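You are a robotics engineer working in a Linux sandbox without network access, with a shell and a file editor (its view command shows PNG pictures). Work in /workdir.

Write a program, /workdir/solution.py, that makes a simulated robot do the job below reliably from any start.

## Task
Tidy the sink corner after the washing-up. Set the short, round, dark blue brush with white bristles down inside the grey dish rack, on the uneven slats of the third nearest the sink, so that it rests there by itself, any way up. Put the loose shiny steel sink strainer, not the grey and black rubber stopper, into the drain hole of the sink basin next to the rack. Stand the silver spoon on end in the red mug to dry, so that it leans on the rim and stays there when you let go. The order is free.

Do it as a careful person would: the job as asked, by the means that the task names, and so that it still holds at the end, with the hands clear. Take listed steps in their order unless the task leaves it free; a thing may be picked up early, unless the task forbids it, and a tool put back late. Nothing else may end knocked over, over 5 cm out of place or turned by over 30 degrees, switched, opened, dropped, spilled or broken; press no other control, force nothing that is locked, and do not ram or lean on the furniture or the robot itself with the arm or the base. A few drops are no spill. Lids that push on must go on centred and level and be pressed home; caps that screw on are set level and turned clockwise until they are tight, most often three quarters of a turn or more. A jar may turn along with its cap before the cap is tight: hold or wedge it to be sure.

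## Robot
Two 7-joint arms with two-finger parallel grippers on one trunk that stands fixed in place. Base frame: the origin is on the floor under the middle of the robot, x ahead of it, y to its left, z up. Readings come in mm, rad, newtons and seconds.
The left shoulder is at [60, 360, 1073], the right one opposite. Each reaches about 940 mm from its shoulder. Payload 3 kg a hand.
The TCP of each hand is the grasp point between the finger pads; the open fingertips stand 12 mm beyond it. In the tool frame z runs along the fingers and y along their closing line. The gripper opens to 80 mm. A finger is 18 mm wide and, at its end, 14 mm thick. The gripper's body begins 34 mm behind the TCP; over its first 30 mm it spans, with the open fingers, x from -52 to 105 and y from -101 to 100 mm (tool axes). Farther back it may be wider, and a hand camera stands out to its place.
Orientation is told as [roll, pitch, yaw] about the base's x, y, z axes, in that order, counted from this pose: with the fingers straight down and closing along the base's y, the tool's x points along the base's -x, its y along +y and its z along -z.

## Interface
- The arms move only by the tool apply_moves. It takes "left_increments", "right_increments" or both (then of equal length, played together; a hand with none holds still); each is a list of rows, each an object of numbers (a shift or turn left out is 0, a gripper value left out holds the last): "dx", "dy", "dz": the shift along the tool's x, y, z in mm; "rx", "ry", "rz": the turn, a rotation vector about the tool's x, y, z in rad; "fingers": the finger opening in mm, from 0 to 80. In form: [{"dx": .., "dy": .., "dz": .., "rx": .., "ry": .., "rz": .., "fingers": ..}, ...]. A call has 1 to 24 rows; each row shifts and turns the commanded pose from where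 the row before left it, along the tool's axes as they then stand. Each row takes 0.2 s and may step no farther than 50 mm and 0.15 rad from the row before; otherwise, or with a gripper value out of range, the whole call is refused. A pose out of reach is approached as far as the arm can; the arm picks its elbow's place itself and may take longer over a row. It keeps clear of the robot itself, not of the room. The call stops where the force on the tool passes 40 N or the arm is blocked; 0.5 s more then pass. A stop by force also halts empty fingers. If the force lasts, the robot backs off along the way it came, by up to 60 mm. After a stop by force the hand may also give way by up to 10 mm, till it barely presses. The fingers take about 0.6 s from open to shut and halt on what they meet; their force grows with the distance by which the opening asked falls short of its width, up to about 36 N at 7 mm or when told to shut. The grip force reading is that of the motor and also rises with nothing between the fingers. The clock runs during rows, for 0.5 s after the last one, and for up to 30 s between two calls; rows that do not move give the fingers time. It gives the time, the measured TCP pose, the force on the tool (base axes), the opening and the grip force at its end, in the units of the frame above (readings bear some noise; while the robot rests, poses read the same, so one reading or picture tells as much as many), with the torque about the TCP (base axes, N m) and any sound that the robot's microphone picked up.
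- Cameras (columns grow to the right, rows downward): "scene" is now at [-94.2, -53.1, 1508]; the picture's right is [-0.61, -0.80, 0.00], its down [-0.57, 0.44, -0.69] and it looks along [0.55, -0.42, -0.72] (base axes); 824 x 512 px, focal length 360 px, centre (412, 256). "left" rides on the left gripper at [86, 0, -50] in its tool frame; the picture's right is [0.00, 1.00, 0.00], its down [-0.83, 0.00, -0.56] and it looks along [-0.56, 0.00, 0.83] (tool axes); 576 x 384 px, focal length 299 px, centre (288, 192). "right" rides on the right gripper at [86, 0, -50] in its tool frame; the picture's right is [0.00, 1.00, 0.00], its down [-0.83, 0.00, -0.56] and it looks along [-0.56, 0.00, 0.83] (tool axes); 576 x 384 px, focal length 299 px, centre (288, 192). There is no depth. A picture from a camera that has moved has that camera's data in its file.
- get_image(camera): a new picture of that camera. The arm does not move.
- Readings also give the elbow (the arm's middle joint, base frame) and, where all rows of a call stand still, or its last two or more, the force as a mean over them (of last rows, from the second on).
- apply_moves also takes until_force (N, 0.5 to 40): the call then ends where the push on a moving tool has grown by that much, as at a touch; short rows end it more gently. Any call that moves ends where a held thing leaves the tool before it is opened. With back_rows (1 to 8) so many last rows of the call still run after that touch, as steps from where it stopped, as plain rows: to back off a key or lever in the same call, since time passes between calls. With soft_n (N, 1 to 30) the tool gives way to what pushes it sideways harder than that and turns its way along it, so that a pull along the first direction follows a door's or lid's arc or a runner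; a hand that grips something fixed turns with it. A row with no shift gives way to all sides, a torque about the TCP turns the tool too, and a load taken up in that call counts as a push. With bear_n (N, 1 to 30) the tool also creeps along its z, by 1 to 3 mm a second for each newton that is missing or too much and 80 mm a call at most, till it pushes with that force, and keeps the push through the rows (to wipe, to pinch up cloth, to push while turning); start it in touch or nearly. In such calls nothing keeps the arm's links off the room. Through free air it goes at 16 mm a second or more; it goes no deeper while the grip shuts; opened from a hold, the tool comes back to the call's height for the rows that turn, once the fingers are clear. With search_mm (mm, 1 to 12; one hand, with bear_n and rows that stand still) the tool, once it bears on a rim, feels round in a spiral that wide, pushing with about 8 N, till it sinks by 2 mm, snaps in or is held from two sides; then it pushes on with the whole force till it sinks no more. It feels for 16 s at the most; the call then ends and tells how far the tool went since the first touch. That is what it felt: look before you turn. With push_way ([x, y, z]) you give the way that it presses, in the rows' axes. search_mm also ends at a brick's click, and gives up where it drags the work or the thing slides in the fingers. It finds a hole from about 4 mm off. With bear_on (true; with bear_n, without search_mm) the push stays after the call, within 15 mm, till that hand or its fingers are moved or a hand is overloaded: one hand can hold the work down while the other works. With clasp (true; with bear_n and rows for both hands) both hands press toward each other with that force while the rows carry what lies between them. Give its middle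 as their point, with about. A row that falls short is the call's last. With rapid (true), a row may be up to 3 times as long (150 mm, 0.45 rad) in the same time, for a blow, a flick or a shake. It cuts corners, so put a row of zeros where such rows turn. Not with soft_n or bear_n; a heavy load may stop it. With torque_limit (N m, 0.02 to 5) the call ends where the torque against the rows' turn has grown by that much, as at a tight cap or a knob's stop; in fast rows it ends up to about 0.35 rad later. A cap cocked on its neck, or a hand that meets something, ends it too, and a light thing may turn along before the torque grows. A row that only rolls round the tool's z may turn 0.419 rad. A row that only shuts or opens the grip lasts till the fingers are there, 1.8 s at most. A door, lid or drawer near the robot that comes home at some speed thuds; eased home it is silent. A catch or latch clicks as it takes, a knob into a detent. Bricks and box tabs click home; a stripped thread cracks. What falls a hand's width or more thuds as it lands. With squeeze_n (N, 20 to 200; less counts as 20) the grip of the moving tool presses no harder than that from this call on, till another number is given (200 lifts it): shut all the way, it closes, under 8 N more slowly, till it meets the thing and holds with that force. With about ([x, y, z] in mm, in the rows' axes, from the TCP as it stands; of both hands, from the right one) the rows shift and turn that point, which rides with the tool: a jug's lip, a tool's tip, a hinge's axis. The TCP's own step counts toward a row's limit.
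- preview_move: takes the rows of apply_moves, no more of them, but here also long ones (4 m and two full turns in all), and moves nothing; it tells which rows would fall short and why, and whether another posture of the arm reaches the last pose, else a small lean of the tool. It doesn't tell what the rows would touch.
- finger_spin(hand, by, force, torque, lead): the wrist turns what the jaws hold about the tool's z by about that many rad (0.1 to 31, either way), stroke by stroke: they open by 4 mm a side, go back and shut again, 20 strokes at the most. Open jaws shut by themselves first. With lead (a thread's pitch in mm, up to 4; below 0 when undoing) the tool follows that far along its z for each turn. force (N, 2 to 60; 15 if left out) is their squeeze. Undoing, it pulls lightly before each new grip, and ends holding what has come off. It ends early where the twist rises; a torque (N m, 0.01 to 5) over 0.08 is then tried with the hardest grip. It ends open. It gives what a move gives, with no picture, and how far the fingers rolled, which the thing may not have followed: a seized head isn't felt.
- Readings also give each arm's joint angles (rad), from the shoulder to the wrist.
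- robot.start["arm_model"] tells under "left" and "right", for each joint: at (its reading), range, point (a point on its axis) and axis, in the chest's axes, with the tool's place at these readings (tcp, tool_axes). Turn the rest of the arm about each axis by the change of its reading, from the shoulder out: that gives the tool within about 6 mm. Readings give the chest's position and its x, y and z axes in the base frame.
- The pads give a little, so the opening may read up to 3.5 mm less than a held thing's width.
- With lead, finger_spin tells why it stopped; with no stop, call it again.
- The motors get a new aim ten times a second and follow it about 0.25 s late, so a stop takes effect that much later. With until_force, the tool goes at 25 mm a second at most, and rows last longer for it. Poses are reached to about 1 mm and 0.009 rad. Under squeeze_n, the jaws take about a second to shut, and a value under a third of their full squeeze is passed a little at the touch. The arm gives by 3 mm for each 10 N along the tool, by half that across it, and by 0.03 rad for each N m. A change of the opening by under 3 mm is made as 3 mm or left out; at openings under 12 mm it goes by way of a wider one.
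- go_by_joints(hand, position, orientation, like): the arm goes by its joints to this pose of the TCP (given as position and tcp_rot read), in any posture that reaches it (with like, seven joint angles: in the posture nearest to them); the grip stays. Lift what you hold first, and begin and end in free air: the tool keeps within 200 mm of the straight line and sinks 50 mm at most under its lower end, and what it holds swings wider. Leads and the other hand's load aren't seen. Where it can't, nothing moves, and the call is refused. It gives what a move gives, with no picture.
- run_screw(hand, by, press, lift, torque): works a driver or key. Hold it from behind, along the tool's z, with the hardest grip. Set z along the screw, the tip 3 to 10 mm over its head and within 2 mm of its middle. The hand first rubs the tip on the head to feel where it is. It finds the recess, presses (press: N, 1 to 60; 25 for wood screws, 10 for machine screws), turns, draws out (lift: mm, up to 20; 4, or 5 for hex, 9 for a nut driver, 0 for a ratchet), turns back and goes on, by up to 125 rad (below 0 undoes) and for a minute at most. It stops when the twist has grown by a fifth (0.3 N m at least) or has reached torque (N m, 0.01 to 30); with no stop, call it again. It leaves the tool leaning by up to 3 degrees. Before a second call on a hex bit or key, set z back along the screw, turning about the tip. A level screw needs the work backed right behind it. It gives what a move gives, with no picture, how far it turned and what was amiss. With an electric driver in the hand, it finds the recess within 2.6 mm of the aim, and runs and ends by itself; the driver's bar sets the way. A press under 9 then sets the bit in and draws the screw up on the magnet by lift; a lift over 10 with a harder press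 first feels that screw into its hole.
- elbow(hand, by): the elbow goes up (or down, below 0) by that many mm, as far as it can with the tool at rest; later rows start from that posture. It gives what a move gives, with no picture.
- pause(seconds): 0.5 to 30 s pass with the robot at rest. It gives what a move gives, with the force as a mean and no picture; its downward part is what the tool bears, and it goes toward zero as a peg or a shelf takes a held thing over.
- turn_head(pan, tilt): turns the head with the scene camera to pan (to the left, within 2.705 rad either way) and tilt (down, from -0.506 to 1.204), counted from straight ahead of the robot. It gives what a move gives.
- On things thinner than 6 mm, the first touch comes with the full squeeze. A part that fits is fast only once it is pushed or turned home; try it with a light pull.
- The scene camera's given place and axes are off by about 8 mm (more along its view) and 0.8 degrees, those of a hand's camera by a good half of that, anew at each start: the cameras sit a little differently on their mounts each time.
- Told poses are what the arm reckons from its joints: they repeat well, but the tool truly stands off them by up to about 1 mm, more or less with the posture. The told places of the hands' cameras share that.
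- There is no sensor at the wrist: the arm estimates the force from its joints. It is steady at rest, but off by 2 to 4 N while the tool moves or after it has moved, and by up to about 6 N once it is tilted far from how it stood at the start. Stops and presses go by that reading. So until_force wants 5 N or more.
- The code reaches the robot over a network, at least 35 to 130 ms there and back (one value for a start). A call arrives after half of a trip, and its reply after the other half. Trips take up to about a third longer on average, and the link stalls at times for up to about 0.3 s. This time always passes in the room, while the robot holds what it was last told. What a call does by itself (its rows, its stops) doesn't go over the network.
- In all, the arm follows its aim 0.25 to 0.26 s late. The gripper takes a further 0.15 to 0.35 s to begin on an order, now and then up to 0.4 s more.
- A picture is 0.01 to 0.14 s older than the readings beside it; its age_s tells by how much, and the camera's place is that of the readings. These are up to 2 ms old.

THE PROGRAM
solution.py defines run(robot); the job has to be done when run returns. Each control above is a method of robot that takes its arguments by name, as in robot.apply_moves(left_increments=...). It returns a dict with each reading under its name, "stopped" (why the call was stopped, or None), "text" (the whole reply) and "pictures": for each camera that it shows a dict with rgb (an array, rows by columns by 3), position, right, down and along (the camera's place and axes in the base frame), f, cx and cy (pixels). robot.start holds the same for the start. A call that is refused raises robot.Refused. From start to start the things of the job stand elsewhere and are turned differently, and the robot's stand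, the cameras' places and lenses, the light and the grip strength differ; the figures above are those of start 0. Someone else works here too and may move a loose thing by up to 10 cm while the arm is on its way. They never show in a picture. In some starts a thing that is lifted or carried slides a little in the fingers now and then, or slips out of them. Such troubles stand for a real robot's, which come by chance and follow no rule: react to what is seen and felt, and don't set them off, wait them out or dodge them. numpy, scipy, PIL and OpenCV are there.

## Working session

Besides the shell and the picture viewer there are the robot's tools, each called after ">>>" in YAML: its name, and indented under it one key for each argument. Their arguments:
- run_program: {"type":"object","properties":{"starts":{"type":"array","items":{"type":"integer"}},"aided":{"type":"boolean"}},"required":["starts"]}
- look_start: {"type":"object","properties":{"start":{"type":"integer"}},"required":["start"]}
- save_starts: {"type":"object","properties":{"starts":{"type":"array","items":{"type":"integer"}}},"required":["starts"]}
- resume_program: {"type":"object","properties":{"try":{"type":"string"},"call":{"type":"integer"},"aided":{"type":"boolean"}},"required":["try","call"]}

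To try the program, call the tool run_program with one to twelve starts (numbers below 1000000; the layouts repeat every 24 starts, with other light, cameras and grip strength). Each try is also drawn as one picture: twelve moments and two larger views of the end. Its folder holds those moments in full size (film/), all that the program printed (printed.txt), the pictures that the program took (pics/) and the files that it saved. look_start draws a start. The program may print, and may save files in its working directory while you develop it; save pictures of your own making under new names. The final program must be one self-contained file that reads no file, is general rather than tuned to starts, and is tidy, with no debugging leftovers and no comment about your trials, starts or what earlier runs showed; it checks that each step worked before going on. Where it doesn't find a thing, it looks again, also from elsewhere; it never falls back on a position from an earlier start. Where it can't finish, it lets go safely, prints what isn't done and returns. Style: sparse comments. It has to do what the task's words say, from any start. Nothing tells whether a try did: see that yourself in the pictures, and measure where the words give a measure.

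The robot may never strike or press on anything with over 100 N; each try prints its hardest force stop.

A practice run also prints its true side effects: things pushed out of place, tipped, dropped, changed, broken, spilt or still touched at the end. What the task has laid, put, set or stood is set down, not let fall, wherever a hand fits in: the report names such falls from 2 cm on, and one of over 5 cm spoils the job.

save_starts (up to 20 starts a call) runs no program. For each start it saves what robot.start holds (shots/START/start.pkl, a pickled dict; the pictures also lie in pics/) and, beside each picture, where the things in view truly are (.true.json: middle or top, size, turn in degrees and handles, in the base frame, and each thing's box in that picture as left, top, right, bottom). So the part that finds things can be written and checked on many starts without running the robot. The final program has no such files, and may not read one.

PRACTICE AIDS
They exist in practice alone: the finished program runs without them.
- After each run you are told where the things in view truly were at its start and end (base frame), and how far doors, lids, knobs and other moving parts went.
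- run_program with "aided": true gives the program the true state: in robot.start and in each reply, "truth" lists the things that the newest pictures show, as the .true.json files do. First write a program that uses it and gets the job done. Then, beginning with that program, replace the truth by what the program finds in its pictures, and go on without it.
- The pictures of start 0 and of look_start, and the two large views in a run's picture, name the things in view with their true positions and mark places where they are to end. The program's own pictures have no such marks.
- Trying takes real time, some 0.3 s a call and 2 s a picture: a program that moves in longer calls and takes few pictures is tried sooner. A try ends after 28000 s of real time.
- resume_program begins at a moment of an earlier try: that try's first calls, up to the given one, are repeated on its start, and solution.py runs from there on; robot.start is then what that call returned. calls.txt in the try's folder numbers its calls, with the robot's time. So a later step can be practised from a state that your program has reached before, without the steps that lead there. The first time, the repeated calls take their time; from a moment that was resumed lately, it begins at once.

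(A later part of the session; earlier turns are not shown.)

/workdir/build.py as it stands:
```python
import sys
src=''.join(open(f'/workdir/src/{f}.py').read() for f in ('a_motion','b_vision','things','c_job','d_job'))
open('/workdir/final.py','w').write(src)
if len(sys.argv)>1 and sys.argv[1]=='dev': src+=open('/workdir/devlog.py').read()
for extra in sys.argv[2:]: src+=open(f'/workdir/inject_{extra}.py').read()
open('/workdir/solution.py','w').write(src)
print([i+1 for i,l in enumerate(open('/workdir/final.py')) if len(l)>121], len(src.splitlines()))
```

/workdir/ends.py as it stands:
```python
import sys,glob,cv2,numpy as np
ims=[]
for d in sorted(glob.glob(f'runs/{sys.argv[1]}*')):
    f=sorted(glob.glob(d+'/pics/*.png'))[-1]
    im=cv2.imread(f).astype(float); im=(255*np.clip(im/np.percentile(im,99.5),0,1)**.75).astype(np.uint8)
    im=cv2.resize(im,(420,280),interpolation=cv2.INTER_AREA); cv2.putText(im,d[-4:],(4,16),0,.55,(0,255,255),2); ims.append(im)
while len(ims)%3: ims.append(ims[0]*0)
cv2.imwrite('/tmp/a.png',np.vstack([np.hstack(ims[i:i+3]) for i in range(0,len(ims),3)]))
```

>>> resume_program:
  try: "055_start1052"
  call: 122

```text
start 1052: the program ran to its end; ended at 198 s after 1 calls; force stops 1, the hardest at 40 N; side effects: none; picture: runs/057_start1052/film.png
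truly, at the start (base frame, mm): palm brush middle [767.0, -302.0, 958.0], turned -6.0 degrees; dish rack top [619.0, 14.0, 941.0], turned -90.0 degrees; basket strainer middle [771.0, -395.0, 951.0], turned -89.0 degrees; basket drain hole top [509.0, -349.0, 728.0], turned -90.0 degrees; spoon middle [305.0, 212.0, 919.0], turned 82.0 degrees; pull-down spray head middle [586.0, -369.0, 1147.0], slid to -0.0 (shut 0.0, open 75.0); spray button middle [590.0, -385.0, 1134.0], slid to -0.0 (shut 0.0, open 2.0); tap spout middle [691.0, -471.0, 1252.0], turned to -45.1 degrees (shut -45.0, open 48.0); dish rack middle [639.0, 114.0, 979.0], turned -90.0 degrees; mug middle [291.0, -49.0, 957.0], turned 76.0 degrees; tap lever middle [699.0, -621.0, 990.0], turned to -0.0 degrees (shut 0.0, open 42.0); brush soap button middle [772.0, -254.0, 957.0], slid to -0.0 (shut 0.0, open 6.0); ribbed drip mat middle [731.0, -552.0, 923.0], turned -90.0 degrees; tap heat knob middle [752.0, -616.0, 991.0], turned to -0.0 degrees (shut 0.0, open 90.0); disposer stopper middle [742.0, -176.0, 930.0], turned -90.0 degrees
truly, at the end (base frame, mm): palm brush middle [598.0, 11.0, 971.0], turned 3.0 degrees; basket strainer middle [509.0, -350.0, 755.0], turned -13.0 degrees; basket drain hole top [509.0, -349.0, 728.0], turned -90.0 degrees; spoon middle [305.0, 212.0, 919.0], turned 82.0 degrees; disposer stopper middle [742.0, -176.0, 930.0], turned -90.0 degrees; ribbed drip mat middle [731.0, -552.0, 923.0], turned -90.0 degrees; tea towel middle [431.0, 425.0, 913.0], its own corners [[305.0, 515.0, 911.0], [303.0, 509.0, 913.0], [313.0, 510.0, 914.0], [314.0, 513.0, 916.0]], 26% lying open; pull-down spray head middle [586.0, -369.0, 1147.0], slid to -0.0 (shut 0.0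, open 75.0); mug middle [291.0, -49.0, 957.0], turned 76.0 degrees; left sink cupboard door middle [252.0, -316.0, 439.0], turned to 0.0 degrees (shut 0.0, open 108.0)
truly, parts that move: pull-down spray head slides from 0 (shut) to 75 (open) mm: -0 at the start, -0 to -0 on the way, -0 at the end; spray button slides from 0 (shut) to 2 (open) mm: -0 at the start, -0 to -0 on the way, -0 at the end; tap spout turns from -45 (shut) to 48 (open) degrees: -45.1 at the start, -45.1 to -45.1 on the way, -45.1 at the end; tap lever turns from 0 (shut) to 42 (open) degrees: -0 at the start, -0 to -0 on the way, -0 at the end; brush soap button slides from 0 (shut) to 6 (open) mm: -0 at the start, -0 to -0 on the way, -0 at the end; tap heat knob turns from 0 (shut) to 90 (open) degrees: -0 at the start, -0 to -0 on the way, -0 at the end; left sink cupboard door turns from 0 (shut) to 108 (open) degrees: 0 at the start, 0 to 0 on the way, 0 at the end
t: 198.3
right_position: [509.8, -342.4, 774.0]
right_tcp_rot: [-0.281, -0.255, -0.993]
right_wrist_force: [3.0, 0.7, 0.3]
right_mean force: [1.21, -1.01, 4.68]
right_torque: [-0.25, 0.42, -0.2]
right_gripper_width: 18.4
right_gripper_force: 0.0
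right_joint angles: [-0.185, 0.435, 0.267, 2.374, -0.826, 0.656, 1.834]
right_elbow: [266.0, -376.1, 1325.9]
right joints allow a turn about the tool's z of: [1.571, -5.76]
head pan, tilt: [0.208, 0.871]
stops so far: 1, the hardest at 40 N
stopped in row 1 (right hand): the force on the tool passed its limit at 40 N (the readings are from after the stop); the commanded pose is now the measured one
```

```bash
cd /workdir && python build.py; python - <<'E'
import glob,cv2,numpy as np
ims=[cv2.imread(sorted(glob.glob(f'/workdir/runs/{r}_start1052/pics/*right.png'))[-1]) for r in ('056','057')]
cv2.imwrite('/tmp/a.png',np.hstack(ims))
E
```

```text
[] 1749
```

View /tmp/a.png

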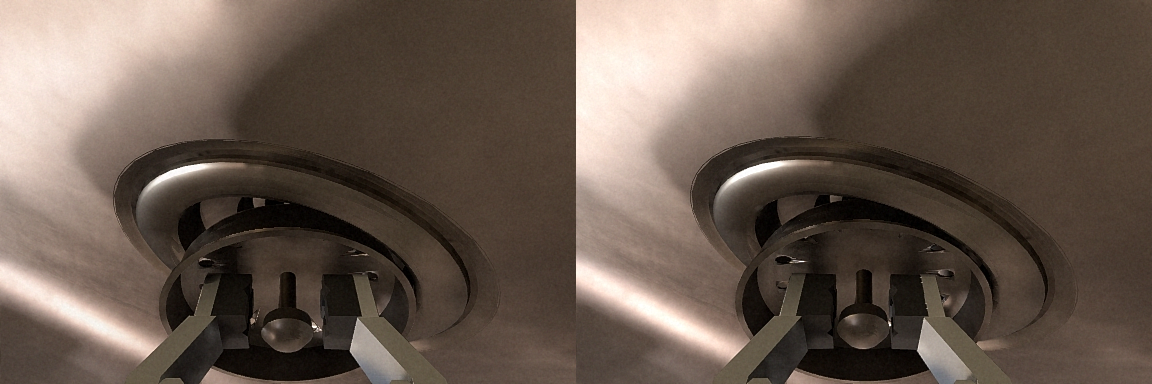

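```bash
cd /workdir && cat > solution.py <<'E'
def show(r): print(r['t'],r['right_position'],r['right_wrist_force'],r['right_gripper_width'],r['right_gripper_force'],r['stopped'])
def run(robot):
    for _ in range(2):
        show(robot.apply_moves(right_increments=[{'fingers':0},{},{}],squeeze_n=40))
    show(robot.apply_moves(right_increments=[{'dz':-6},{'dz':-6}]))
E
```

```text
(no output)
```

>>> resume_program:
  try: "055_start1052"
  call: 121

```text
start 1052: the program ran to its end; ended at 201 s after 3 calls; force stops 1, the hardest at 40 N; side effects: strainer is still touched; picture: runs/058_start1052/film.png
truly, at the start (base frame, mm): palm brush middle [767.0, -302.0, 958.0], turned -6.0 degrees; dish rack top [619.0, 14.0, 941.0], turned -90.0 degrees; basket strainer middle [771.0, -395.0, 951.0], turned -89.0 degrees; basket drain hole top [509.0, -349.0, 728.0], turned -90.0 degrees; spoon middle [305.0, 212.0, 919.0], turned 82.0 degrees; pull-down spray head middle [586.0, -369.0, 1147.0], slid to -0.0 (shut 0.0, open 75.0); spray button middle [590.0, -385.0, 1134.0], slid to -0.0 (shut 0.0, open 2.0); tap spout middle [691.0, -471.0, 1252.0], turned to -45.1 degrees (shut -45.0, open 48.0); dish rack middle [639.0, 114.0, 979.0], turned -90.0 degrees; mug middle [291.0, -49.0, 957.0], turned 76.0 degrees; tap lever middle [699.0, -621.0, 990.0], turned to -0.0 degrees (shut 0.0, open 42.0); brush soap button middle [772.0, -254.0, 957.0], slid to -0.0 (shut 0.0, open 6.0); ribbed drip mat middle [731.0, -552.0, 923.0], turned -90.0 degrees; tap heat knob middle [752.0, -616.0, 991.0], turned to -0.0 degrees (shut 0.0, open 90.0); disposer stopper middle [742.0, -176.0, 930.0], turned -90.0 degrees
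truly, at the end (base frame, mm): palm brush middle [598.0, 11.0, 971.0], turned 3.0 degrees; basket strainer middle [509.0, -346.0, 766.0], turned -13.0 degrees; basket drain hole top [509.0, -349.0, 728.0], turned -90.0 degrees; spoon middle [305.0, 212.0, 919.0], turned 82.0 degrees; disposer stopper middle [742.0, -176.0, 930.0], turned -90.0 degrees; ribbed drip mat middle [731.0, -552.0, 923.0], turned -90.0 degrees; pull-down spray head middle [586.0, -369.0, 1147.0], slid to -0.0 (shut 0.0, open 75.0); tea towel middle [431.0, 425.0, 913.0], its own corners [[305.0, 515.0, 911.0], [303.0, 509.0, 913.0], [313.0, 510.0, 914.0], [314.0, 513.0, 916.0]], 26% lying open; mug middle [291.0, -49.0, 957.0], turned 76.0 degrees; left sink cupboard door middle [252.0, -316.0, 439.0], turned to 0.0 degrees (shut 0.0, open 108.0); brush soap button middle [596.0, 59.0, 971.0], slid to -0.0 (shut 0.0, open 6.0)
truly, parts that move: pull-down spray head slides from 0 (shut) to 75 (open) mm: -0 at the start, -0 to -0 on the way, -0 at the end; spray button slides from 0 (shut) to 2 (open) mm: -0 at the start, -0 to -0 on the way, -0 at the end; tap spout turns from -45 (shut) to 48 (open) degrees: -45.1 at the start, -45.1 to -45.1 on the way, -45.1 at the end; tap lever turns from 0 (shut) to 42 (open) degrees: -0 at the start, -0 to -0 on the way, -0 at the end; brush soap button slides from 0 (shut) to 6 (open) mm: -0 at the start, -0 to -0 on the way, -0 at the end; tap heat knob turns from 0 (shut) to 90 (open) degrees: -0 at the start, -0 to -0 on the way, -0 at the end; left sink cupboard door turns from 0 (shut) to 108 (open) degrees: 0 at the start, 0 to 0 on the way, 0 at the end
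198.3 [510.1, -342.2, 774.1] [3.0, 0.7, 0.3] 18.4 0.0 stopped in row 1 (right hand): the force on the tool passed its limit at 40 N (the readings are from after the stop); the commanded pose is now the measured one
199.8 [509.6, -342.2, 774.0] [2.6, 0.9, -0.5] 15.0 33.2 None
200.8 [511.0, -338.4, 784.8] [2.0, 0.8, 0.8] 15.0 32.4 None
```

```bash
cd /workdir && sed -i "s/^def run(robot):/def run(robot):\n    show(robot.apply_moves(right_increments=[{'dz':-2}]))/" solution.py
```

```text
(no output)
```

>>> resume_program:
  try: "055_start1052"
  call: 121

```text
start 1052: the program ran to its end; ended at 202 s after 4 calls; force stops 0; side effects: strainer is still touched; picture: runs/059_start1052/film.png
truly, at the start (base frame, mm): palm brush middle [767.0, -302.0, 958.0], turned -6.0 degrees; dish rack top [619.0, 14.0, 941.0], turned -90.0 degrees; basket strainer middle [771.0, -395.0, 951.0], turned -89.0 degrees; basket drain hole top [509.0, -349.0, 728.0], turned -90.0 degrees; spoon middle [305.0, 212.0, 919.0], turned 82.0 degrees; pull-down spray head middle [586.0, -369.0, 1147.0], slid to -0.0 (shut 0.0, open 75.0); spray button middle [590.0, -385.0, 1134.0], slid to -0.0 (shut 0.0, open 2.0); tap spout middle [691.0, -471.0, 1252.0], turned to -45.1 degrees (shut -45.0, open 48.0); dish rack middle [639.0, 114.0, 979.0], turned -90.0 degrees; mug middle [291.0, -49.0, 957.0], turned 76.0 degrees; tap lever middle [699.0, -621.0, 990.0], turned to -0.0 degrees (shut 0.0, open 42.0); brush soap button middle [772.0, -254.0, 957.0], slid to -0.0 (shut 0.0, open 6.0); ribbed drip mat middle [731.0, -552.0, 923.0], turned -90.0 degrees; tap heat knob middle [752.0, -616.0, 991.0], turned to -0.0 degrees (shut 0.0, open 90.0); disposer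 stopper middle [742.0, -176.0, 930.0], turned -90.0 degrees
truly, at the end (base frame, mm): palm brush middle [598.0, 11.0, 971.0], turned 3.0 degrees; basket strainer middle [509.0, -345.0, 766.0], turned -14.0 degrees; basket drain hole top [509.0, -349.0, 728.0], turned -90.0 degrees; spoon middle [305.0, 212.0, 919.0], turned 82.0 degrees; disposer stopper middle [742.0, -176.0, 930.0], turned -90.0 degrees; ribbed drip mat middle [731.0, -552.0, 923.0], turned -90.0 degrees; pull-down spray head middle [586.0, -369.0, 1147.0], slid to -0.0 (shut 0.0, open 75.0); tea towel middle [431.0, 425.0, 913.0], its own corners [[305.0, 515.0, 911.0], [303.0, 509.0, 913.0], [313.0, 510.0, 914.0], [314.0, 513.0, 916.0]], 26% lying open; mug middle [291.0, -49.0, 957.0], turned 76.0 degrees; left sink cupboard door middle [252.0, -316.0, 439.0], turned to 0.0 degrees (shut 0.0, open 108.0); brush soap button middle [596.0, 59.0, 971.0], slid to -0.0 (shut 0.0, open 6.0)
truly, parts that move: pull-down spray head slides from 0 (shut) to 75 (open) mm: -0 at the start, -0 to -0 on the way, -0 at the end; spray button slides from 0 (shut) to 2 (open) mm: -0 at the start, -0 to -0 on the way, -0 at the end; tap spout turns from -45 (shut) to 48 (open) degrees: -45.1 at the start, -45.1 to -45.1 on the way, -45.1 at the end; tap lever turns from 0 (shut) to 42 (open) degrees: -0 at the start, -0 to -0 on the way, -0 at the end; brush soap button slides from 0 (shut) to 6 (open) mm: -0 at the start, -0 to -0 on the way, -0 at the end; tap heat knob turns from 0 (shut) to 90 (open) degrees: -0 at the start, -0 to -0 on the way, -0 at the end; left sink cupboard door turns from 0 (shut) to 108 (open) degrees: 0 at the start, 0 to 0 on the way, 0 at the end
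198.0 [509.7, -342.0, 774.2] [1.5, -2.5, 3.1] 23.7 0.0 None
199.6 [509.8, -341.9, 775.3] [0.9, -0.9, 0.0] 15.0 32.9 None
200.7 [509.8, -341.9, 775.3] [0.9, -0.7, 0.1] 15.0 32.4 None
201.6 [510.6, -337.3, 785.7] [0.9, -1.6, 0.4] 15.0 33.5 None
```

```bash
cd /workdir && python build.py
```

```text
[] 1749
```

```bash
cd /workdir && ls && grep -n "def grip" -A32 src/a_motion.py && grep -n "def strainer_grasp" -A75 src/c_job.py
```

```text
__pycache__
aid.py
aid2.py
build.py
cal.py
dev.py
devlog.py
e_all.py
e_pick.py
ed.py
ends.py
final.py
geo.py
inject_drop.py
inject_fall.py
inject_only.py
inject_rake.py
inject_spoon.py
kin.py
layouts.pkl
lg.py
lib.py
m1.py
m2.py
m3.py
mont.py
off.py
ov.py
pics
probe.py
rep.py
runs
s1.py
s2.py
sheet.py
shots
solution.py
solution_044.py
solution_054.py
sp.sh
src
src_019
src_029b
src_034
src_036
src_042
src_044
src_054
src_aided
start0
t1.py
t10.py
t11.py
t12.py
t13.py
t14.py
t15.py
t2.py
t20.py
t21.py
t22.py
t23.py
t24.py
t25.py
t26.py
t27.py
t28.py
t29.py
t3.py
t30.py
t31.py
t32.py
t33.py
t34.py
t35.py
t36.py
t37.py
t38.py
t39.py
t4.py
t40.py
t41.py
t42.py
t43.py
t44.py
t45.py
t46.py
t47.py
t48.py
t49.py
t5.py
t50.py
t51.py
t52.py
t53.py
t54.py
t55.py
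t56.py
t57.py
t58.py
t59.py
t6.py
t60.py
t61.py
t62.py
t63.py
t64.py
t65.py
t7.py
t8.py
t9.py
tab.py
tomo.py
tomo2.py
tomo3.py
tomo4.py
unused.py
v2.py
vt.py
494:    def grip(self, arm, width, **options):
495-        rows = [{"fingers": float(np.clip(width, 0, 80))}, {}, {}]
496-        self.call("apply_moves", **{f"{arm.side}_increments": rows}, **options)
497-        return self.width(arm)
498-
499-    @contextlib.contextmanager
500-    def close_in(self, plan, way_out=None):
501-        """Go to the free end of a plan's chain; whatever happens, come back out along that many of its poses."""
502-        self.travel(plan.arm, plan.q)
503-        try:
504-            yield
505-        finally:
506-            inmost = plan.poses[0][0]
507-            for _ in range(3):
508-                out = np.linalg.norm(self.pose(plan.arm)[0] - inmost) + 3
509-                rest = [pose for pose in plan.poses[:way_out] if np.linalg.norm(pose[0] - inmost) > out]
510-                with contextlib.suppress(Trouble):
511-                    self.move(plan.arm, rest, 15)
54:def strainer_grasp(body, arm, strainer):
55-    """By the knob, as nearly along the strainer's axis as the room allows."""
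56-    axis = strainer.rot[:, 2]
57-
58-    def build(x):
59-        off, about, lift = x.T[:3]
60-        closing = apply(turn(axis, about), strainer.rot[:, 0])
61-        back = apply(turn(closing, off), axis)
62-        sin, cos = np.sin(np.radians(off))[:, None], np.cos(np.radians(off))[:, None]
63-        short = np.maximum(39.2 * np.abs(sin) - 2.8 * cos - 32, -4)
64-        p = strainer.at + strainer.rot @ KNOB + back * short + np.cross(back, closing) * 2 * sin
65-        first = unit(back + axis * lift[:, None])
66-        cost = (np.maximum(np.abs(off) - 45, 0) / 5) ** 2 + np.abs(off) / 10
67-        return *chain(p, square(-back, closing), first, unit(first + x[:, 3:]), (10, 32, 28, 28)), cost
68-
69-    bounds = [(-76, 76), (-180, 180), (0, 0.6), *ESCAPE]
70-    return body.choose(arm, bounds, build, STRAINER.opening, ignore=[STRAINER], touch=12, effort=14, margin=10)
71-
72-
73-def strainer_set_down(body, arm, held, seat):
74-    """Upright and down to its seat, or else leaning in the drain so that it can be taken anew."""
75-    level = aim(held.rot[:, 2], UP)
76-    hinge = unit(np.cross(-level[:, 2], UP) + [1e-9, 0, 0])
77-    off = angle(-level[:, 2], UP)
78-
79-    def build(x):
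80-        yaw, tilt = x.T[:2]
81-        rot = turn(UP, yaw) @ turn(hinge, tilt) @ level
82-        p = body.room.drain + UP * (SEATED_Z if seat else LEANING_Z) - apply(rot, held.at)
83-        cost = np.zeros(len(x)) if seat else ((tilt - 20) / 6) ** 2
84-        return *chain(p, rot, UP, unit(UP + x[:, 2:] @ np.eye(2, 3)), (20, 50, 35, 35)), cost
85-
86-    bounds = [(-180, 180), (0, 0 if seat else off), (-0.6, 0.6), (-0.6, 0.6)]
87-    return body.choose(arm, bounds, build, STRAINER.opening, touch=30, effort=9, margin=8)
88-
89-
90-def pin_grasp(body, arm, strainer):
91-    """An overturned strainer by its pin, from so far to the side that the hand can tip it back."""
92-    axis = -strainer.rot[:, 2]
93-
94-    def build(x):
95-        off, about, lift = x.T[:3]
96-        closing = apply(turn(axis, about), strainer.rot[:, 0])
97-        back = apply(turn(closing, -off), axis)
98-        first = unit(back + axis * lift[:, None])
99-        p = strainer.at + strainer.rot @ PIN + 3 * back
100-        cost = ((off - 70) / 8) ** 2
101-        return *chain(p, square(-back, closing), first, unit(first + x[:, 3:]), (15, 35, 28, 28)), cost
102-
103-    bounds = [(20, 70), (-180, 180), (0, 3), *ESCAPE]
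104-    return body.choose(arm, bounds, build, STRAINER.opening, ignore=[STRAINER], touch=12, effort=14, margin=10)
105-
106-
107-def strainer_tip_back(body, arm, held):
108-    """On its edge on the basin's floor, leaning toward the pin, so that it settles the right way up."""
109-    radii, heights = STRAINER_SHAPE.rh.T
110-
111-    def build(x):
112-        yaw, lean, roll, dx, dy = x.T[:5]
113-        back = heading(yaw, lean)
114-        rot = turn(UP, yaw) @ turn([0, 1, 0], lean) @ turn(UP, roll) @ TOOL_DOWN
115-        tilt = np.radians(angle(rot @ held.rot[:, 2], UP))[:, None]
116-        height = BASIN_Z + 5 + (radii * np.sin(tilt) - heights * np.cos(tilt)).max(1)
117-        middle = body.room.drain + np.stack([dx, dy, height], 1)
118-        cost = (np.degrees(tilt[:, 0]) / 75) ** 8 + (np.maximum(100 - np.hypot(dx, dy), 0) / 10) ** 2
119-        return *chain(middle - rot @ held.at, rot, back, unit(UP + back + x[:, 5:]), (20, 50, 30, 30)), cost
120-
121-    bounds = [(-180, 180), (20, 75), (-60, 60), (-115, 105), (-95, 110), *ESCAPE]
122-    return body.choose(arm, bounds, build, 70, touch=8, effort=14, margin=10)
123-
124-
125-def on_handle(spoon, floor, x, flip):
126-    """The hand at a place on the lying spoon's handle, tilted and rolled; also how far short the pads' middle stays."""
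127-    place, tilt, roll = x.T
128-    ahead = unit(flat(spoon.rot[..., 0]))
129-    side = apply(turn(ahead, roll), np.cross(UP, ahead))
```

```bash
cd /workdir && python ends.py 055 && grep -n "\.grip(" src/*.py
```

```text
src/d_job.py:165:            self.body.grip(self.arm, 80)
src/d_job.py:263:        self.body.grip(self.arm, width or thing.opening)
src/d_job.py:301:        self.body.grip(plan.arm, opening)
src/d_job.py:317:            width = body.grip(arm, 0, squeeze_n=thing.squeeze)
src/d_job.py:319:                body.grip(arm, thing.opening)
```

View /tmp/a.png

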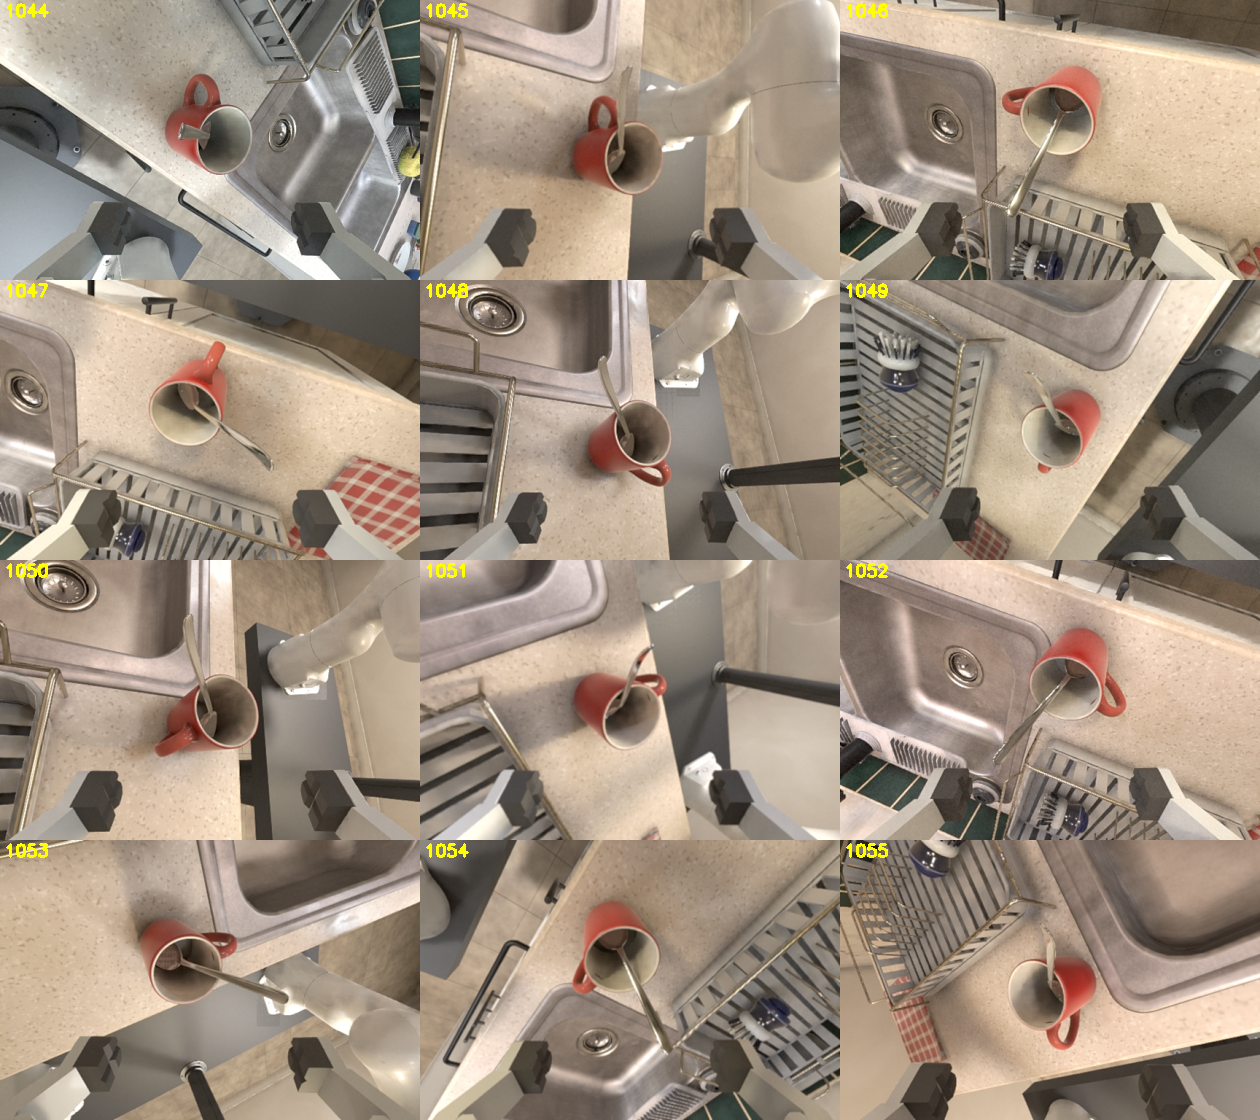

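```bash
cd /workdir && sed -n 1,460p src/d_job.py
```

```text
# ---------------------------------------------------------------- looking

class Eyes:
    """Takes pictures from good places."""

    def __init__(self, body):
        self.body = body
        self.head = np.array(body.state["pictures"]["scene"]["position"])
        self.mounts = {}

    def picture(self, camera):
        body, arm = self.body, self.body.arms.get(camera)
        data = body.call("get_image", camera=camera)["pictures"][camera]
        fingers = finger_corners(*body.pose(arm), body.width(arm)) if arm else ()
        return Picture(data, self.mounts.get(camera, np.zeros(6)), fingers)

    def glance(self, target):
        x, y, z = target - self.head
        self.body.call("turn_head", pan=float(np.arctan2(y, x)), tilt=float(min(np.arctan2(-z, np.hypot(x, y)), 1.2)))
        return self.picture("scene")

    def view(self, arm, target, distance, way=UP, taken=()):
        """A hand camera's picture of the target, from about that way but apart from those taken."""
        room = self.body.room

        def build(x):
            yaw, tilt, roll, far = x.T
            back = heading(yaw, tilt)
            rot = turn(back, roll) @ aim(CAMERA_ALONG, -back)
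            sight = target + back[:, None] * (far[:, None] * np.linspace(0.3, 1, 6))[..., None]
            cost = (angle(back, way) / 22) ** 2 + ((far - distance) / 25) ** 2
            cost += (np.maximum(25 - room.gap(sight, ignore=[SPOON, STRAINER]).min(1), 0) / 6) ** 2
            for picture in taken:
                cost += (np.maximum(40 - angle(back, -picture.axes[:, 2]), 0) / 7) ** 2
            return (sight[:, -1] - rot @ CAMERA_AT)[:, None], rot[:, None], cost

        bounds = [(-180, 180), (0, 65), (-180, 180), (0.8 * distance, 1.5 * distance)]
        plan = self.body.choose(arm, bounds, build, 80, margin=30, stay=1.2)
        if plan is None:
            raise OutOfSight(f"the {arm.side} hand finds no place to look from")
        self.body.travel(arm, plan.q)
        return self.picture(arm.side)

    def views(self, arm, target, distance, way=UP, taken=()):
        first = self.view(arm, target, distance, way, taken)
        return [first, self.view(arm, target, distance, way, [first])]

    def calibrate(self, arm):
        """Find how the arm's camera sits on its mount; gives the pictures of the counter that it took."""
        middle = self.body.room.drain + [-160, 480, COUNTER_Z]
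        pictures, offset = [], None
        for y, distance in ((-80, 300), (10, 210), (90, 300), (-40, 230), (50, 260)):
            pictures.append(self.view(arm, middle + [-10, y, 0], distance, UP, pictures[-3:]))
            offset = mount_offset(pictures, middle) if len(pictures) > 2 else None
            if offset is not None:
                break
        self.mounts[arm.side] = np.zeros(6) if offset is None else offset
        for picture in pictures:
            picture.mount(self.mounts[arm.side])
        return pictures


# ---------------------------------------------------------------- the job

STATIONS = np.array([(225, 0, MAT_Z), (-170, 370, COUNTER_Z), (-170, 620, COUNTER_Z), (0, 0, BASIN_Z),
                     (105, 400, SLATS_Z), (-230, 100, DECK_Z), (50, 770, COUNTER_Z)])
NO_TURN = np.eye(3)[None]
Load = namedtuple("Load", "thing grasp width held")


class Job:
    def __init__(self, robot):
        self.body = Body(robot)
        self.eyes = Eyes(self.body)
        self.room = None
        self.arm = None
        self.load = None
        self.places = {}
        self.checked = {}
        self.spoon_tried = False
        self.slides = 0

    # ------------------------------------------------------------ getting ready

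    def clear_view(self):
        """Draw both hands back and out to the sides."""
        rows = {}
        for arm, side in zip(self.body.arms.values(), (-1, 1)):
            p, rot = self.body.pose(arm)
            back, out = np.array([300, p[1], 1250]), np.array([280, 600 * side, 1220])
            rows[f"{arm.side}_increments"] = [dict(zip(("dx", "dy", "dz"), (rot.T @ leg / n).tolist()))
                                              for leg, n in ((back - p, 9), (out - back, 15)) for _ in range(n)]
        self.body.call("apply_moves", **rows)

    def find_kitchen(self):
        pictures = [self.eyes.picture("scene")]
        poses = each_with_each(spread_out(np.array([600, -350, COUNTER_Z]), (300, 600), 10), NO_TURN)
        for y in (-100, 400, -600):
            pictures.append(self.eyes.glance(np.array([600, y, COUNTER_Z])))
            fit = search(KITCHEN_SHAPE, pictures, *poses, (20, 20, 15, 1, 1, 1), 12, 3)[0]
            if fit.score > 0.5:
                self.room = self.body.room = Room(fit.at)
                return
        raise Trouble("the sink was not found")

    def find_fixture(self, name, shape, middle, distance):
        pictures = []
        for half in (51, 99, 150):
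            pictures += self.eyes.views(self.arm, middle, distance)
            poses = each_with_each(spread_out(middle, half, 3), NO_TURN)
            fit = max(search(shape, pictures, *poses, (2, 2, 1, 0, 0, 1), 2, count=8),
                      key=lambda fit: fit.score - np.linalg.norm(fit.at - middle) / 1000)
            if fit.score > 0.28:
                return flat(fit.at)
        raise Trouble(f"the {name} was not found")

    def survey(self):
        self.clear_view()
        self.find_kitchen()
        room = self.room
        counter = room.drain + [-100, 450, COUNTER_Z]
        self.spot(MUG, [self.eyes.glance(counter)], counter, (200, 420))
        self.use(self.body.arms["right"])
        room.drain = self.find_fixture("drain", DRAIN_SHAPE, room.drain + UP * DRAIN_Z, 240)
        room.rack = self.find_fixture("rack", RACK_SHAPE, Room(room.drain).rack + UP * SLATS_Z, 370)
        ledge = room.drain + [220, 40, MAT_Z]
        pictures = self.eyes.views(self.arm, ledge, 340)
        for thing in (STOPPER, BRUSH, STRAINER):
            self.spot(thing, pictures, ledge, (110, 220))

    def park(self):
        """Move the working arm out of the other's way and the head's view."""
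        if self.arm is None:
            return
        side = [1, 1 if self.arm.side == "left" else -1, 1]

        def build(x):
            cost = ((x[:, :3] - [280, 600, 1200]) ** 2).sum(1) / 100 ** 2 + (x[:, 3] / 60) ** 2
            return (x[:, :3] * side)[:, None], (turn(UP, x[:, 3]) @ TOOL_DOWN)[:, None], cost

        sights = [(self.eyes.head, self.room.drain + station) for station in STATIONS[:4]]
        bounds = [(150, 420), (450, 800), (1120, 1320), (-90, 90)]
        plan = self.body.choose(self.arm, bounds, build, 80, margin=50, sights=sights)
        if plan is None:
            raise Trouble(f"no place to park the {self.arm.side} arm")
        self.body.travel(self.arm, plan.q)
        self.arm = None

    def use(self, arm):
        if arm is not self.arm:
            self.park()
            self.arm = arm
        if arm.side not in self.eyes.mounts:
            pictures = self.eyes.calibrate(arm)
            if SPOON not in self.places:
                self.spot(SPOON, pictures, self.room.drain + [-170, 540, COUNTER_Z], (120, 300))

    def look_at(self, target, distance, way=UP, taken=()):
        """Two pictures from the nearer hand."""
        self.use(min(self.body.arms.values(),
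                     key=lambda arm: np.linalg.norm(flat(target - arm.shoulder)) - 300 * (arm is self.arm)))
        if self.body.width(self.arm) < 70:
            self.body.grip(self.arm, 80)
        return self.eyes.views(self.arm, target, distance, way, taken)

    # ------------------------------------------------------------ finding things

    def note(self, thing, pose):
        self.places[thing] = pose
        self.room.things[thing] = thing.solids(pose)

    def seek(self, thing, pictures, middle, half):
        """The best fit of a thing at rest round the middle."""
        room = self.room
        places = spread_out(middle, half, 6)
        places[:, 2] = room.support(places)
        free = (room.over_top(places) > 0) & (room.gap(places + 25 * UP, ignore=[thing]) > 3)
        free &= np.linalg.norm(flat(places) - room.drain, axis=1) > 70
        if thing is STRAINER and STOPPER in self.places:
            free &= np.linalg.norm(flat(places - self.places[STOPPER].at), axis=1) > 50
        fits = [Fit(middle, np.eye(3), 0)]
        if free.any():
            fits += search(thing.shape, pictures, *thing.resting(places[free]), thing.play)
        if thing is STRAINER and np.linalg.norm(flat(middle) - room.drain) < 150:
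            for poses in (in_drain(room.drain), lodged(room.drain)):
                fits += search(thing.shape, pictures, *poses, np.multiply(thing.play, 0.5), 1.5, count=8)
        if thing is SPOON:
            at, rot, _ = max(fits, key=lambda fit: fit.score)
            yaws = np.degrees(np.arctan2(rot[1, 0], rot[0, 0])) + np.array([-2, 0, 2])
            poses = SPOON.resting(spread_out(flat(at) + UP * room.support(at), 14, 2), yaws)
            fits += search(SPOON.shape, pictures, *poses, np.multiply(SPOON.play, 0.5), 1.5, count=8)
        if thing is SPOON and self.spoon_tried:
            mug = self.seek(MUG, pictures, self.places[MUG].at, 114)
            if mug.score > MUG.sure:
                fits.append(spoon_in_mug(pictures, mug))
        fit = max(fits, key=lambda fit: fit.score)
        if thing is MUG:
            poses = each_with_each(fit.at[None], turn(UP, np.arange(0, 360, 6)))
            fit = fit._replace(rot=poses[1][match(HANDLE_SHAPE, pictures, *poses, 3).argmax()])
        return fit

    def spot(self, thing, pictures, middle, half):
        """Note where the thing seems to be in pictures from afar."""
        fit = self.seek(thing, pictures, middle, half)
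        if fit.score > 0.8 * thing.sure:
            self.note(thing, fit)

    def inspect(self, thing, guess):
        """Measure the thing from close by; tells whether it is round about the guess."""
        earlier = []
        for _ in range(4):
            way = unit(UP + guess.rot[:, 2] * (thing is STRAINER and guess.rot[2, 2] > 0))
            pictures = self.look_at(guess.at, 190 if thing in (BRUSH, STRAINER) else 230, way, earlier)
            fit = self.seek(thing, earlier + pictures, guess.at, 114)
            if fit.score > thing.sure * (0.9 if earlier else 1.1) and np.linalg.norm(fit.at - guess.at) < 60:
                self.note(thing, fit)
                return True
            if fit.score > 0.8 * thing.sure:
                guess = fit
            elif earlier:
                break
            earlier = pictures
        return False

    def find(self, thing):
        """Look where the thing was last, then all over the corner."""
        last = self.places.get(thing)
        with contextlib.suppress(OutOfSight):
            if last and self.inspect(thing, last):
                return self.places[thing]
        stations = self.room.drain + STATIONS
        start = last.at if last else stations[1 if thing in (SPOON, MUG) else 0]
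        for station in sorted(stations, key=lambda station: np.linalg.norm(flat(station - start))):
            with contextlib.suppress(OutOfSight):
                guess = self.seek(thing, self.look_at(station, 320), station, 198)
                if guess.score > 0.75 * thing.sure and self.inspect(thing, guess):
                    return self.places[thing]
        raise NotFound(f"the {thing.name} was not found")

    def confirm(self, thing):
        """Make sure that the thing still lies where it was measured."""
        pose, picture = self.places[thing], self.eyes.picture(self.arm.side)
        fit = refine(thing.shape, [picture], pose, np.multiply(thing.play, 0.3), (1.5, 0.8))
        before = self.checked.get(thing)
        disproved = before is not None and np.linalg.norm(before - pose.at) < 4
        if not disproved and (fit.score < 0.8 * thing.sure or np.linalg.norm(fit.at - pose.at) > 6):
            self.checked[thing] = pose.at
            raise Trouble(f"the {thing.name} is not where it was")

    # ------------------------------------------------------------ holding things

    def hold(self, load):
        self.load, self.arm.load = load, load.thing.bulk(load.held)

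    def let_go(self, width=None):
        """Open the fingers and note where the load has gone."""
        thing, held = self.load.thing, self.load.held
        p, rot = self.body.pose(self.arm)
        self.load, self.arm.load = None, np.zeros((0, 4))
        self.note(thing, Pose(p + rot @ held.at, rot @ held.rot))
        self.body.grip(self.arm, width or thing.opening)

    def check_grip(self):
        if not self.load or self.body.width(self.arm) > self.load.thing.widths[0]:
            return
        thing = self.load.thing
        self.let_go()
        below = flat(self.places[thing].at)
        self.note(thing, Pose(below + UP * (self.room.support(below) + thing.rests[0][0]), self.places[thing].rot))
        raise Trouble(f"the {thing.name} has slipped out of the fingers")

    def check_load(self):
        """See how the load sits between the fingers; tells whether that has changed."""
        self.check_grip()
        thing, held = self.load.thing, self.load.held
        if not thing.loose:
            return False
        (p, rot), pictures = self.body.pose(self.arm), [self.eyes.picture(self.arm.side)]
        known = Pose(p + rot @ held.at, rot @ held.rot)
        pinch = ([0, 0, 6] - held.at) @ held.rot
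        tried = displaced(known, rng.normal(size=(12000, 6)) * thing.loose, pinch)
        play = np.maximum(np.divide(thing.loose, 4), 0.4)

        def strayed(fit, point):
            return np.linalg.norm(fit.at - known.at + (fit.rot - known.rot) @ point)

        fit = max((refine(thing.held_shape, pictures, guess, play, (1, 0.6, 0.4), pinch)
                   for guess in [known] + shortlist(thing.held_shape, pictures, *tried, 6, 0.8)),
                  key=lambda fit: fit.score - strayed(fit, thing.tip) / 1000 - strayed(fit, pinch) / 100)
        shifted = strayed(fit, thing.tip) > thing.slack
        if shifted:
            self.hold(self.load._replace(held=Pose(rot.T @ (fit.at - p), rot.T @ fit.rot)))
        return shifted

    @contextlib.contextmanager
    def approach(self, thing, plan, opening):
        """Bring the fingers near the thing, seeing on the way that it is still there."""
        self.use(plan.arm)
        self.body.grip(plan.arm, opening)
        with self.body.close_in(plan, 3 if thing is SPOON else None):
            self.confirm(thing)
            self.body.move(plan.arm, plan.poses[3:1:-1], 15)
            self.confirm(thing)
            yield

    def pick(self, thing, grasp):
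        if grasp is None:
            raise Trouble(f"no way to take hold of the {thing.name}")
        body, arm = self.body, grasp.arm
        with self.approach(thing, grasp, thing.opening):
            if np.linalg.norm(body.touch(grasp, -4 * UP * (thing is SPOON))) > 7:
                raise Trouble(f"the hand met something on its way to the {thing.name}")
            if thing is SPOON:
                body.lift(arm, 1)
            width = body.grip(arm, 0, squeeze_n=thing.squeeze)
            if not thing.widths[0] < width < thing.widths[1]:
                body.grip(arm, thing.opening)
                raise Trouble(f"the fingers missed the {thing.name}")
            (p, rot), pose = body.pose(arm), self.places[thing]
            closing = np.array([0, 1, 0]) * np.copysign(1, rot[:, 1] @ pose.rot[:, 1])
            held = Pose((pose.at - p) @ rot * [1, 0, 1], square(rot.T @ pose.rot[:, 2], closing))
            self.hold(Load(thing, grasp, width, held))
            del self.room.things[thing]
            body.lift(arm, LIFT)
        self.check_load()

    def lower(self, plan, beyond=10):
        """Down a plan's chain till the load rests; gives how far short of the plan that was."""
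        short = self.body.touch(plan, beyond * unit(plan.poses[0][0] - plan.poses[1][0]))[2]
        self.check_grip()
        return short

    def put(self, planner, settle, target_moved=lambda: False):
        """Carry the load to its place, planning anew while it or its target shifts."""
        thing = self.load.thing
        for replans in range(3, -1, -1):
            if self.body.width(self.arm) < 0.6 * self.load.width:
                self.set_aside(None)
                raise Trouble(f"the {thing.name} has twisted between the fingers")
            plan = planner(self.body, self.arm, self.load.held)
            if plan is None:
                self.set_aside(None)
                raise Trouble(f"no way to set the {thing.name} down")
            with self.body.close_in(plan):
                if any([self.check_load() and replans, target_moved()]):
                    continue
                self.body.move(self.arm, plan.poses[3:1:-1], 15)
                if any([self.check_load() and replans, target_moved()]):
                    continue
                return settle(plan)
        raise Trouble(f"the place for the {thing.name} keeps shifting")

    def set_aside(self, plan, width=None):
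        """Set the load down on the way, to be taken anew; without a plan, where it was picked up."""
        plan = plan or self.load.grasp
        with self.body.close_in(plan):
            self.check_grip()
            self.body.move(self.arm, plan.poses[3:1:-1], 15)
            self.lower(plan)
            self.let_go(width)

    # ------------------------------------------------------------ the three steps; each tells whether it is done

    def brush(self):
        if not self.load:
            pose = self.find(BRUSH)
            x, y, z = pose.at - self.room.rack
            if abs(x) < 128 and -168 < y < -35 and z < SLATS_Z + 60:
                return True
            self.pick(BRUSH, brush_grasp(self.body, self.arm, pose))

        def settle(plan):
            if self.lower(plan) > 30:
                raise Trouble("the brush met something above the slats")
            self.let_go()

        self.put(brush_set_down, settle)
        return False

    def strainer(self):
        if not self.load:
            pose = self.find(STRAINER)
            if pose.at[2] < SEATED_Z + 6 and angle(pose.rot[:, 2], UP) < 9:
                return True
            self.pick(STRAINER, (strainer_grasp if pose.rot[2, 2] > -0.5 else pin_grasp)(self.body, self.arm, pose))
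        slant = angle(self.load.held.rot[:, 2], -UP)
        if slant > 100:
            self.set_aside(strainer_tip_back(self.body, self.arm, self.load.held), 70)
            return False
        seat = slant < 25

        def settle(plan):
            short = self.lower(plan)
            if short > 35:
                raise Trouble("the strainer met something above the drain")
            if seat and short > 12:
                self.feel_for_hole(plan)
            self.let_go()

        self.put(functools.partial(strainer_set_down, seat=seat), settle)
        return False

    def feel_for_hole(self, plan):
        """Dab the strainer's pin round about till it sinks into the hole of the drain."""
        body, arm = self.body, self.arm
        (p, rot), seat = body.pose(arm), plan.poses[0][0][2]
        for aside in np.vstack([3 * heading(np.arange(0, 360, 60)), 5.5 * heading(np.arange(15, 360, 30))]):
            body.move(arm, [(body.pose(arm)[0] + 6 * UP, rot), (p + aside + 5 * UP, rot)], 6)
            body.move(arm, [(flat(p + aside) + UP * (seat - 5), rot)], 2, until_force=5)
            if body.pose(arm)[0][2] < seat + 10:
                return

    def spoon(self):
        if not self.load:
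            if self.spoon_tried and np.linalg.norm(flat(self.places[SPOON].at - self.places[MUG].at)) < 70:
                self.room.things[SPOON] = [(self.places[MUG].at + 80 * UP, UP, 95, 48)]
            spoon = self.find(SPOON)
            if spoon.at[2] > MUG_FLOOR_Z + 60:
                return True
            mug = self.find(MUG)
            self.park()
            self.aim_head_at_mug()
            self.spoon_tried = True
            cost, grasp = self.best_spoon_grasp(spoon, mug)
            if cost > 15 + 10 * self.slides and self.slide(spoon, cost):
                return False
            self.pick(SPOON, grasp)

        def settle(plan):
            if self.lower(plan, 3) > 20 or self.mug_moved(25):
                raise Trouble("the spoon has not reached the floor of the mug")
            self.let_go()
            p, rot = self.body.pose(self.arm)
            self.body.move(self.arm, [(point, rot) for point in off_the_handle(p, rot)], 15)

        self.put(lambda *known: spoon_set_down(*known, self.places[MUG]), settle, self.mug_moved)
        return False

    def best_spoon_grasp(self, spoon, mug):
        """The grasp of either hand that serves best at the mug too, with the cost of both."""
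        options = [(np.inf, None)]
        for arm, flip in itertools.product(self.body.arms.values(), (1, -1)):
            grasp = spoon_grasp(self.body, arm, spoon, flip)
            if grasp:
                p, rot = grasp.poses[0]
                down = spoon_set_down(self.body, arm, Pose(rot.T @ (spoon.at - p), rot.T @ spoon.rot), mug)
                if down:
                    options.append((grasp.cost + down.cost, grasp))
        return min(options, key=lambda option: option[0])

    def slide(self, spoon, grasp_cost):
        """Slide the spoon to where there is more room, if that is worth it; tells whether it was."""
        body, cramped = self.body, cramp(self.room, Pose(spoon.at[None], spoon.rot[None]))[0]
        slides = [spoon_slide(body, arm, spoon) for arm in body.arms.values()]
        plan, stroke = min(filter(None, slides), key=lambda slide: slide[0].cost, default=(None, None))
        if plan is None or plan.cost > min(cramped, grasp_cost - 5):
            return False
        self.slides += 1
```

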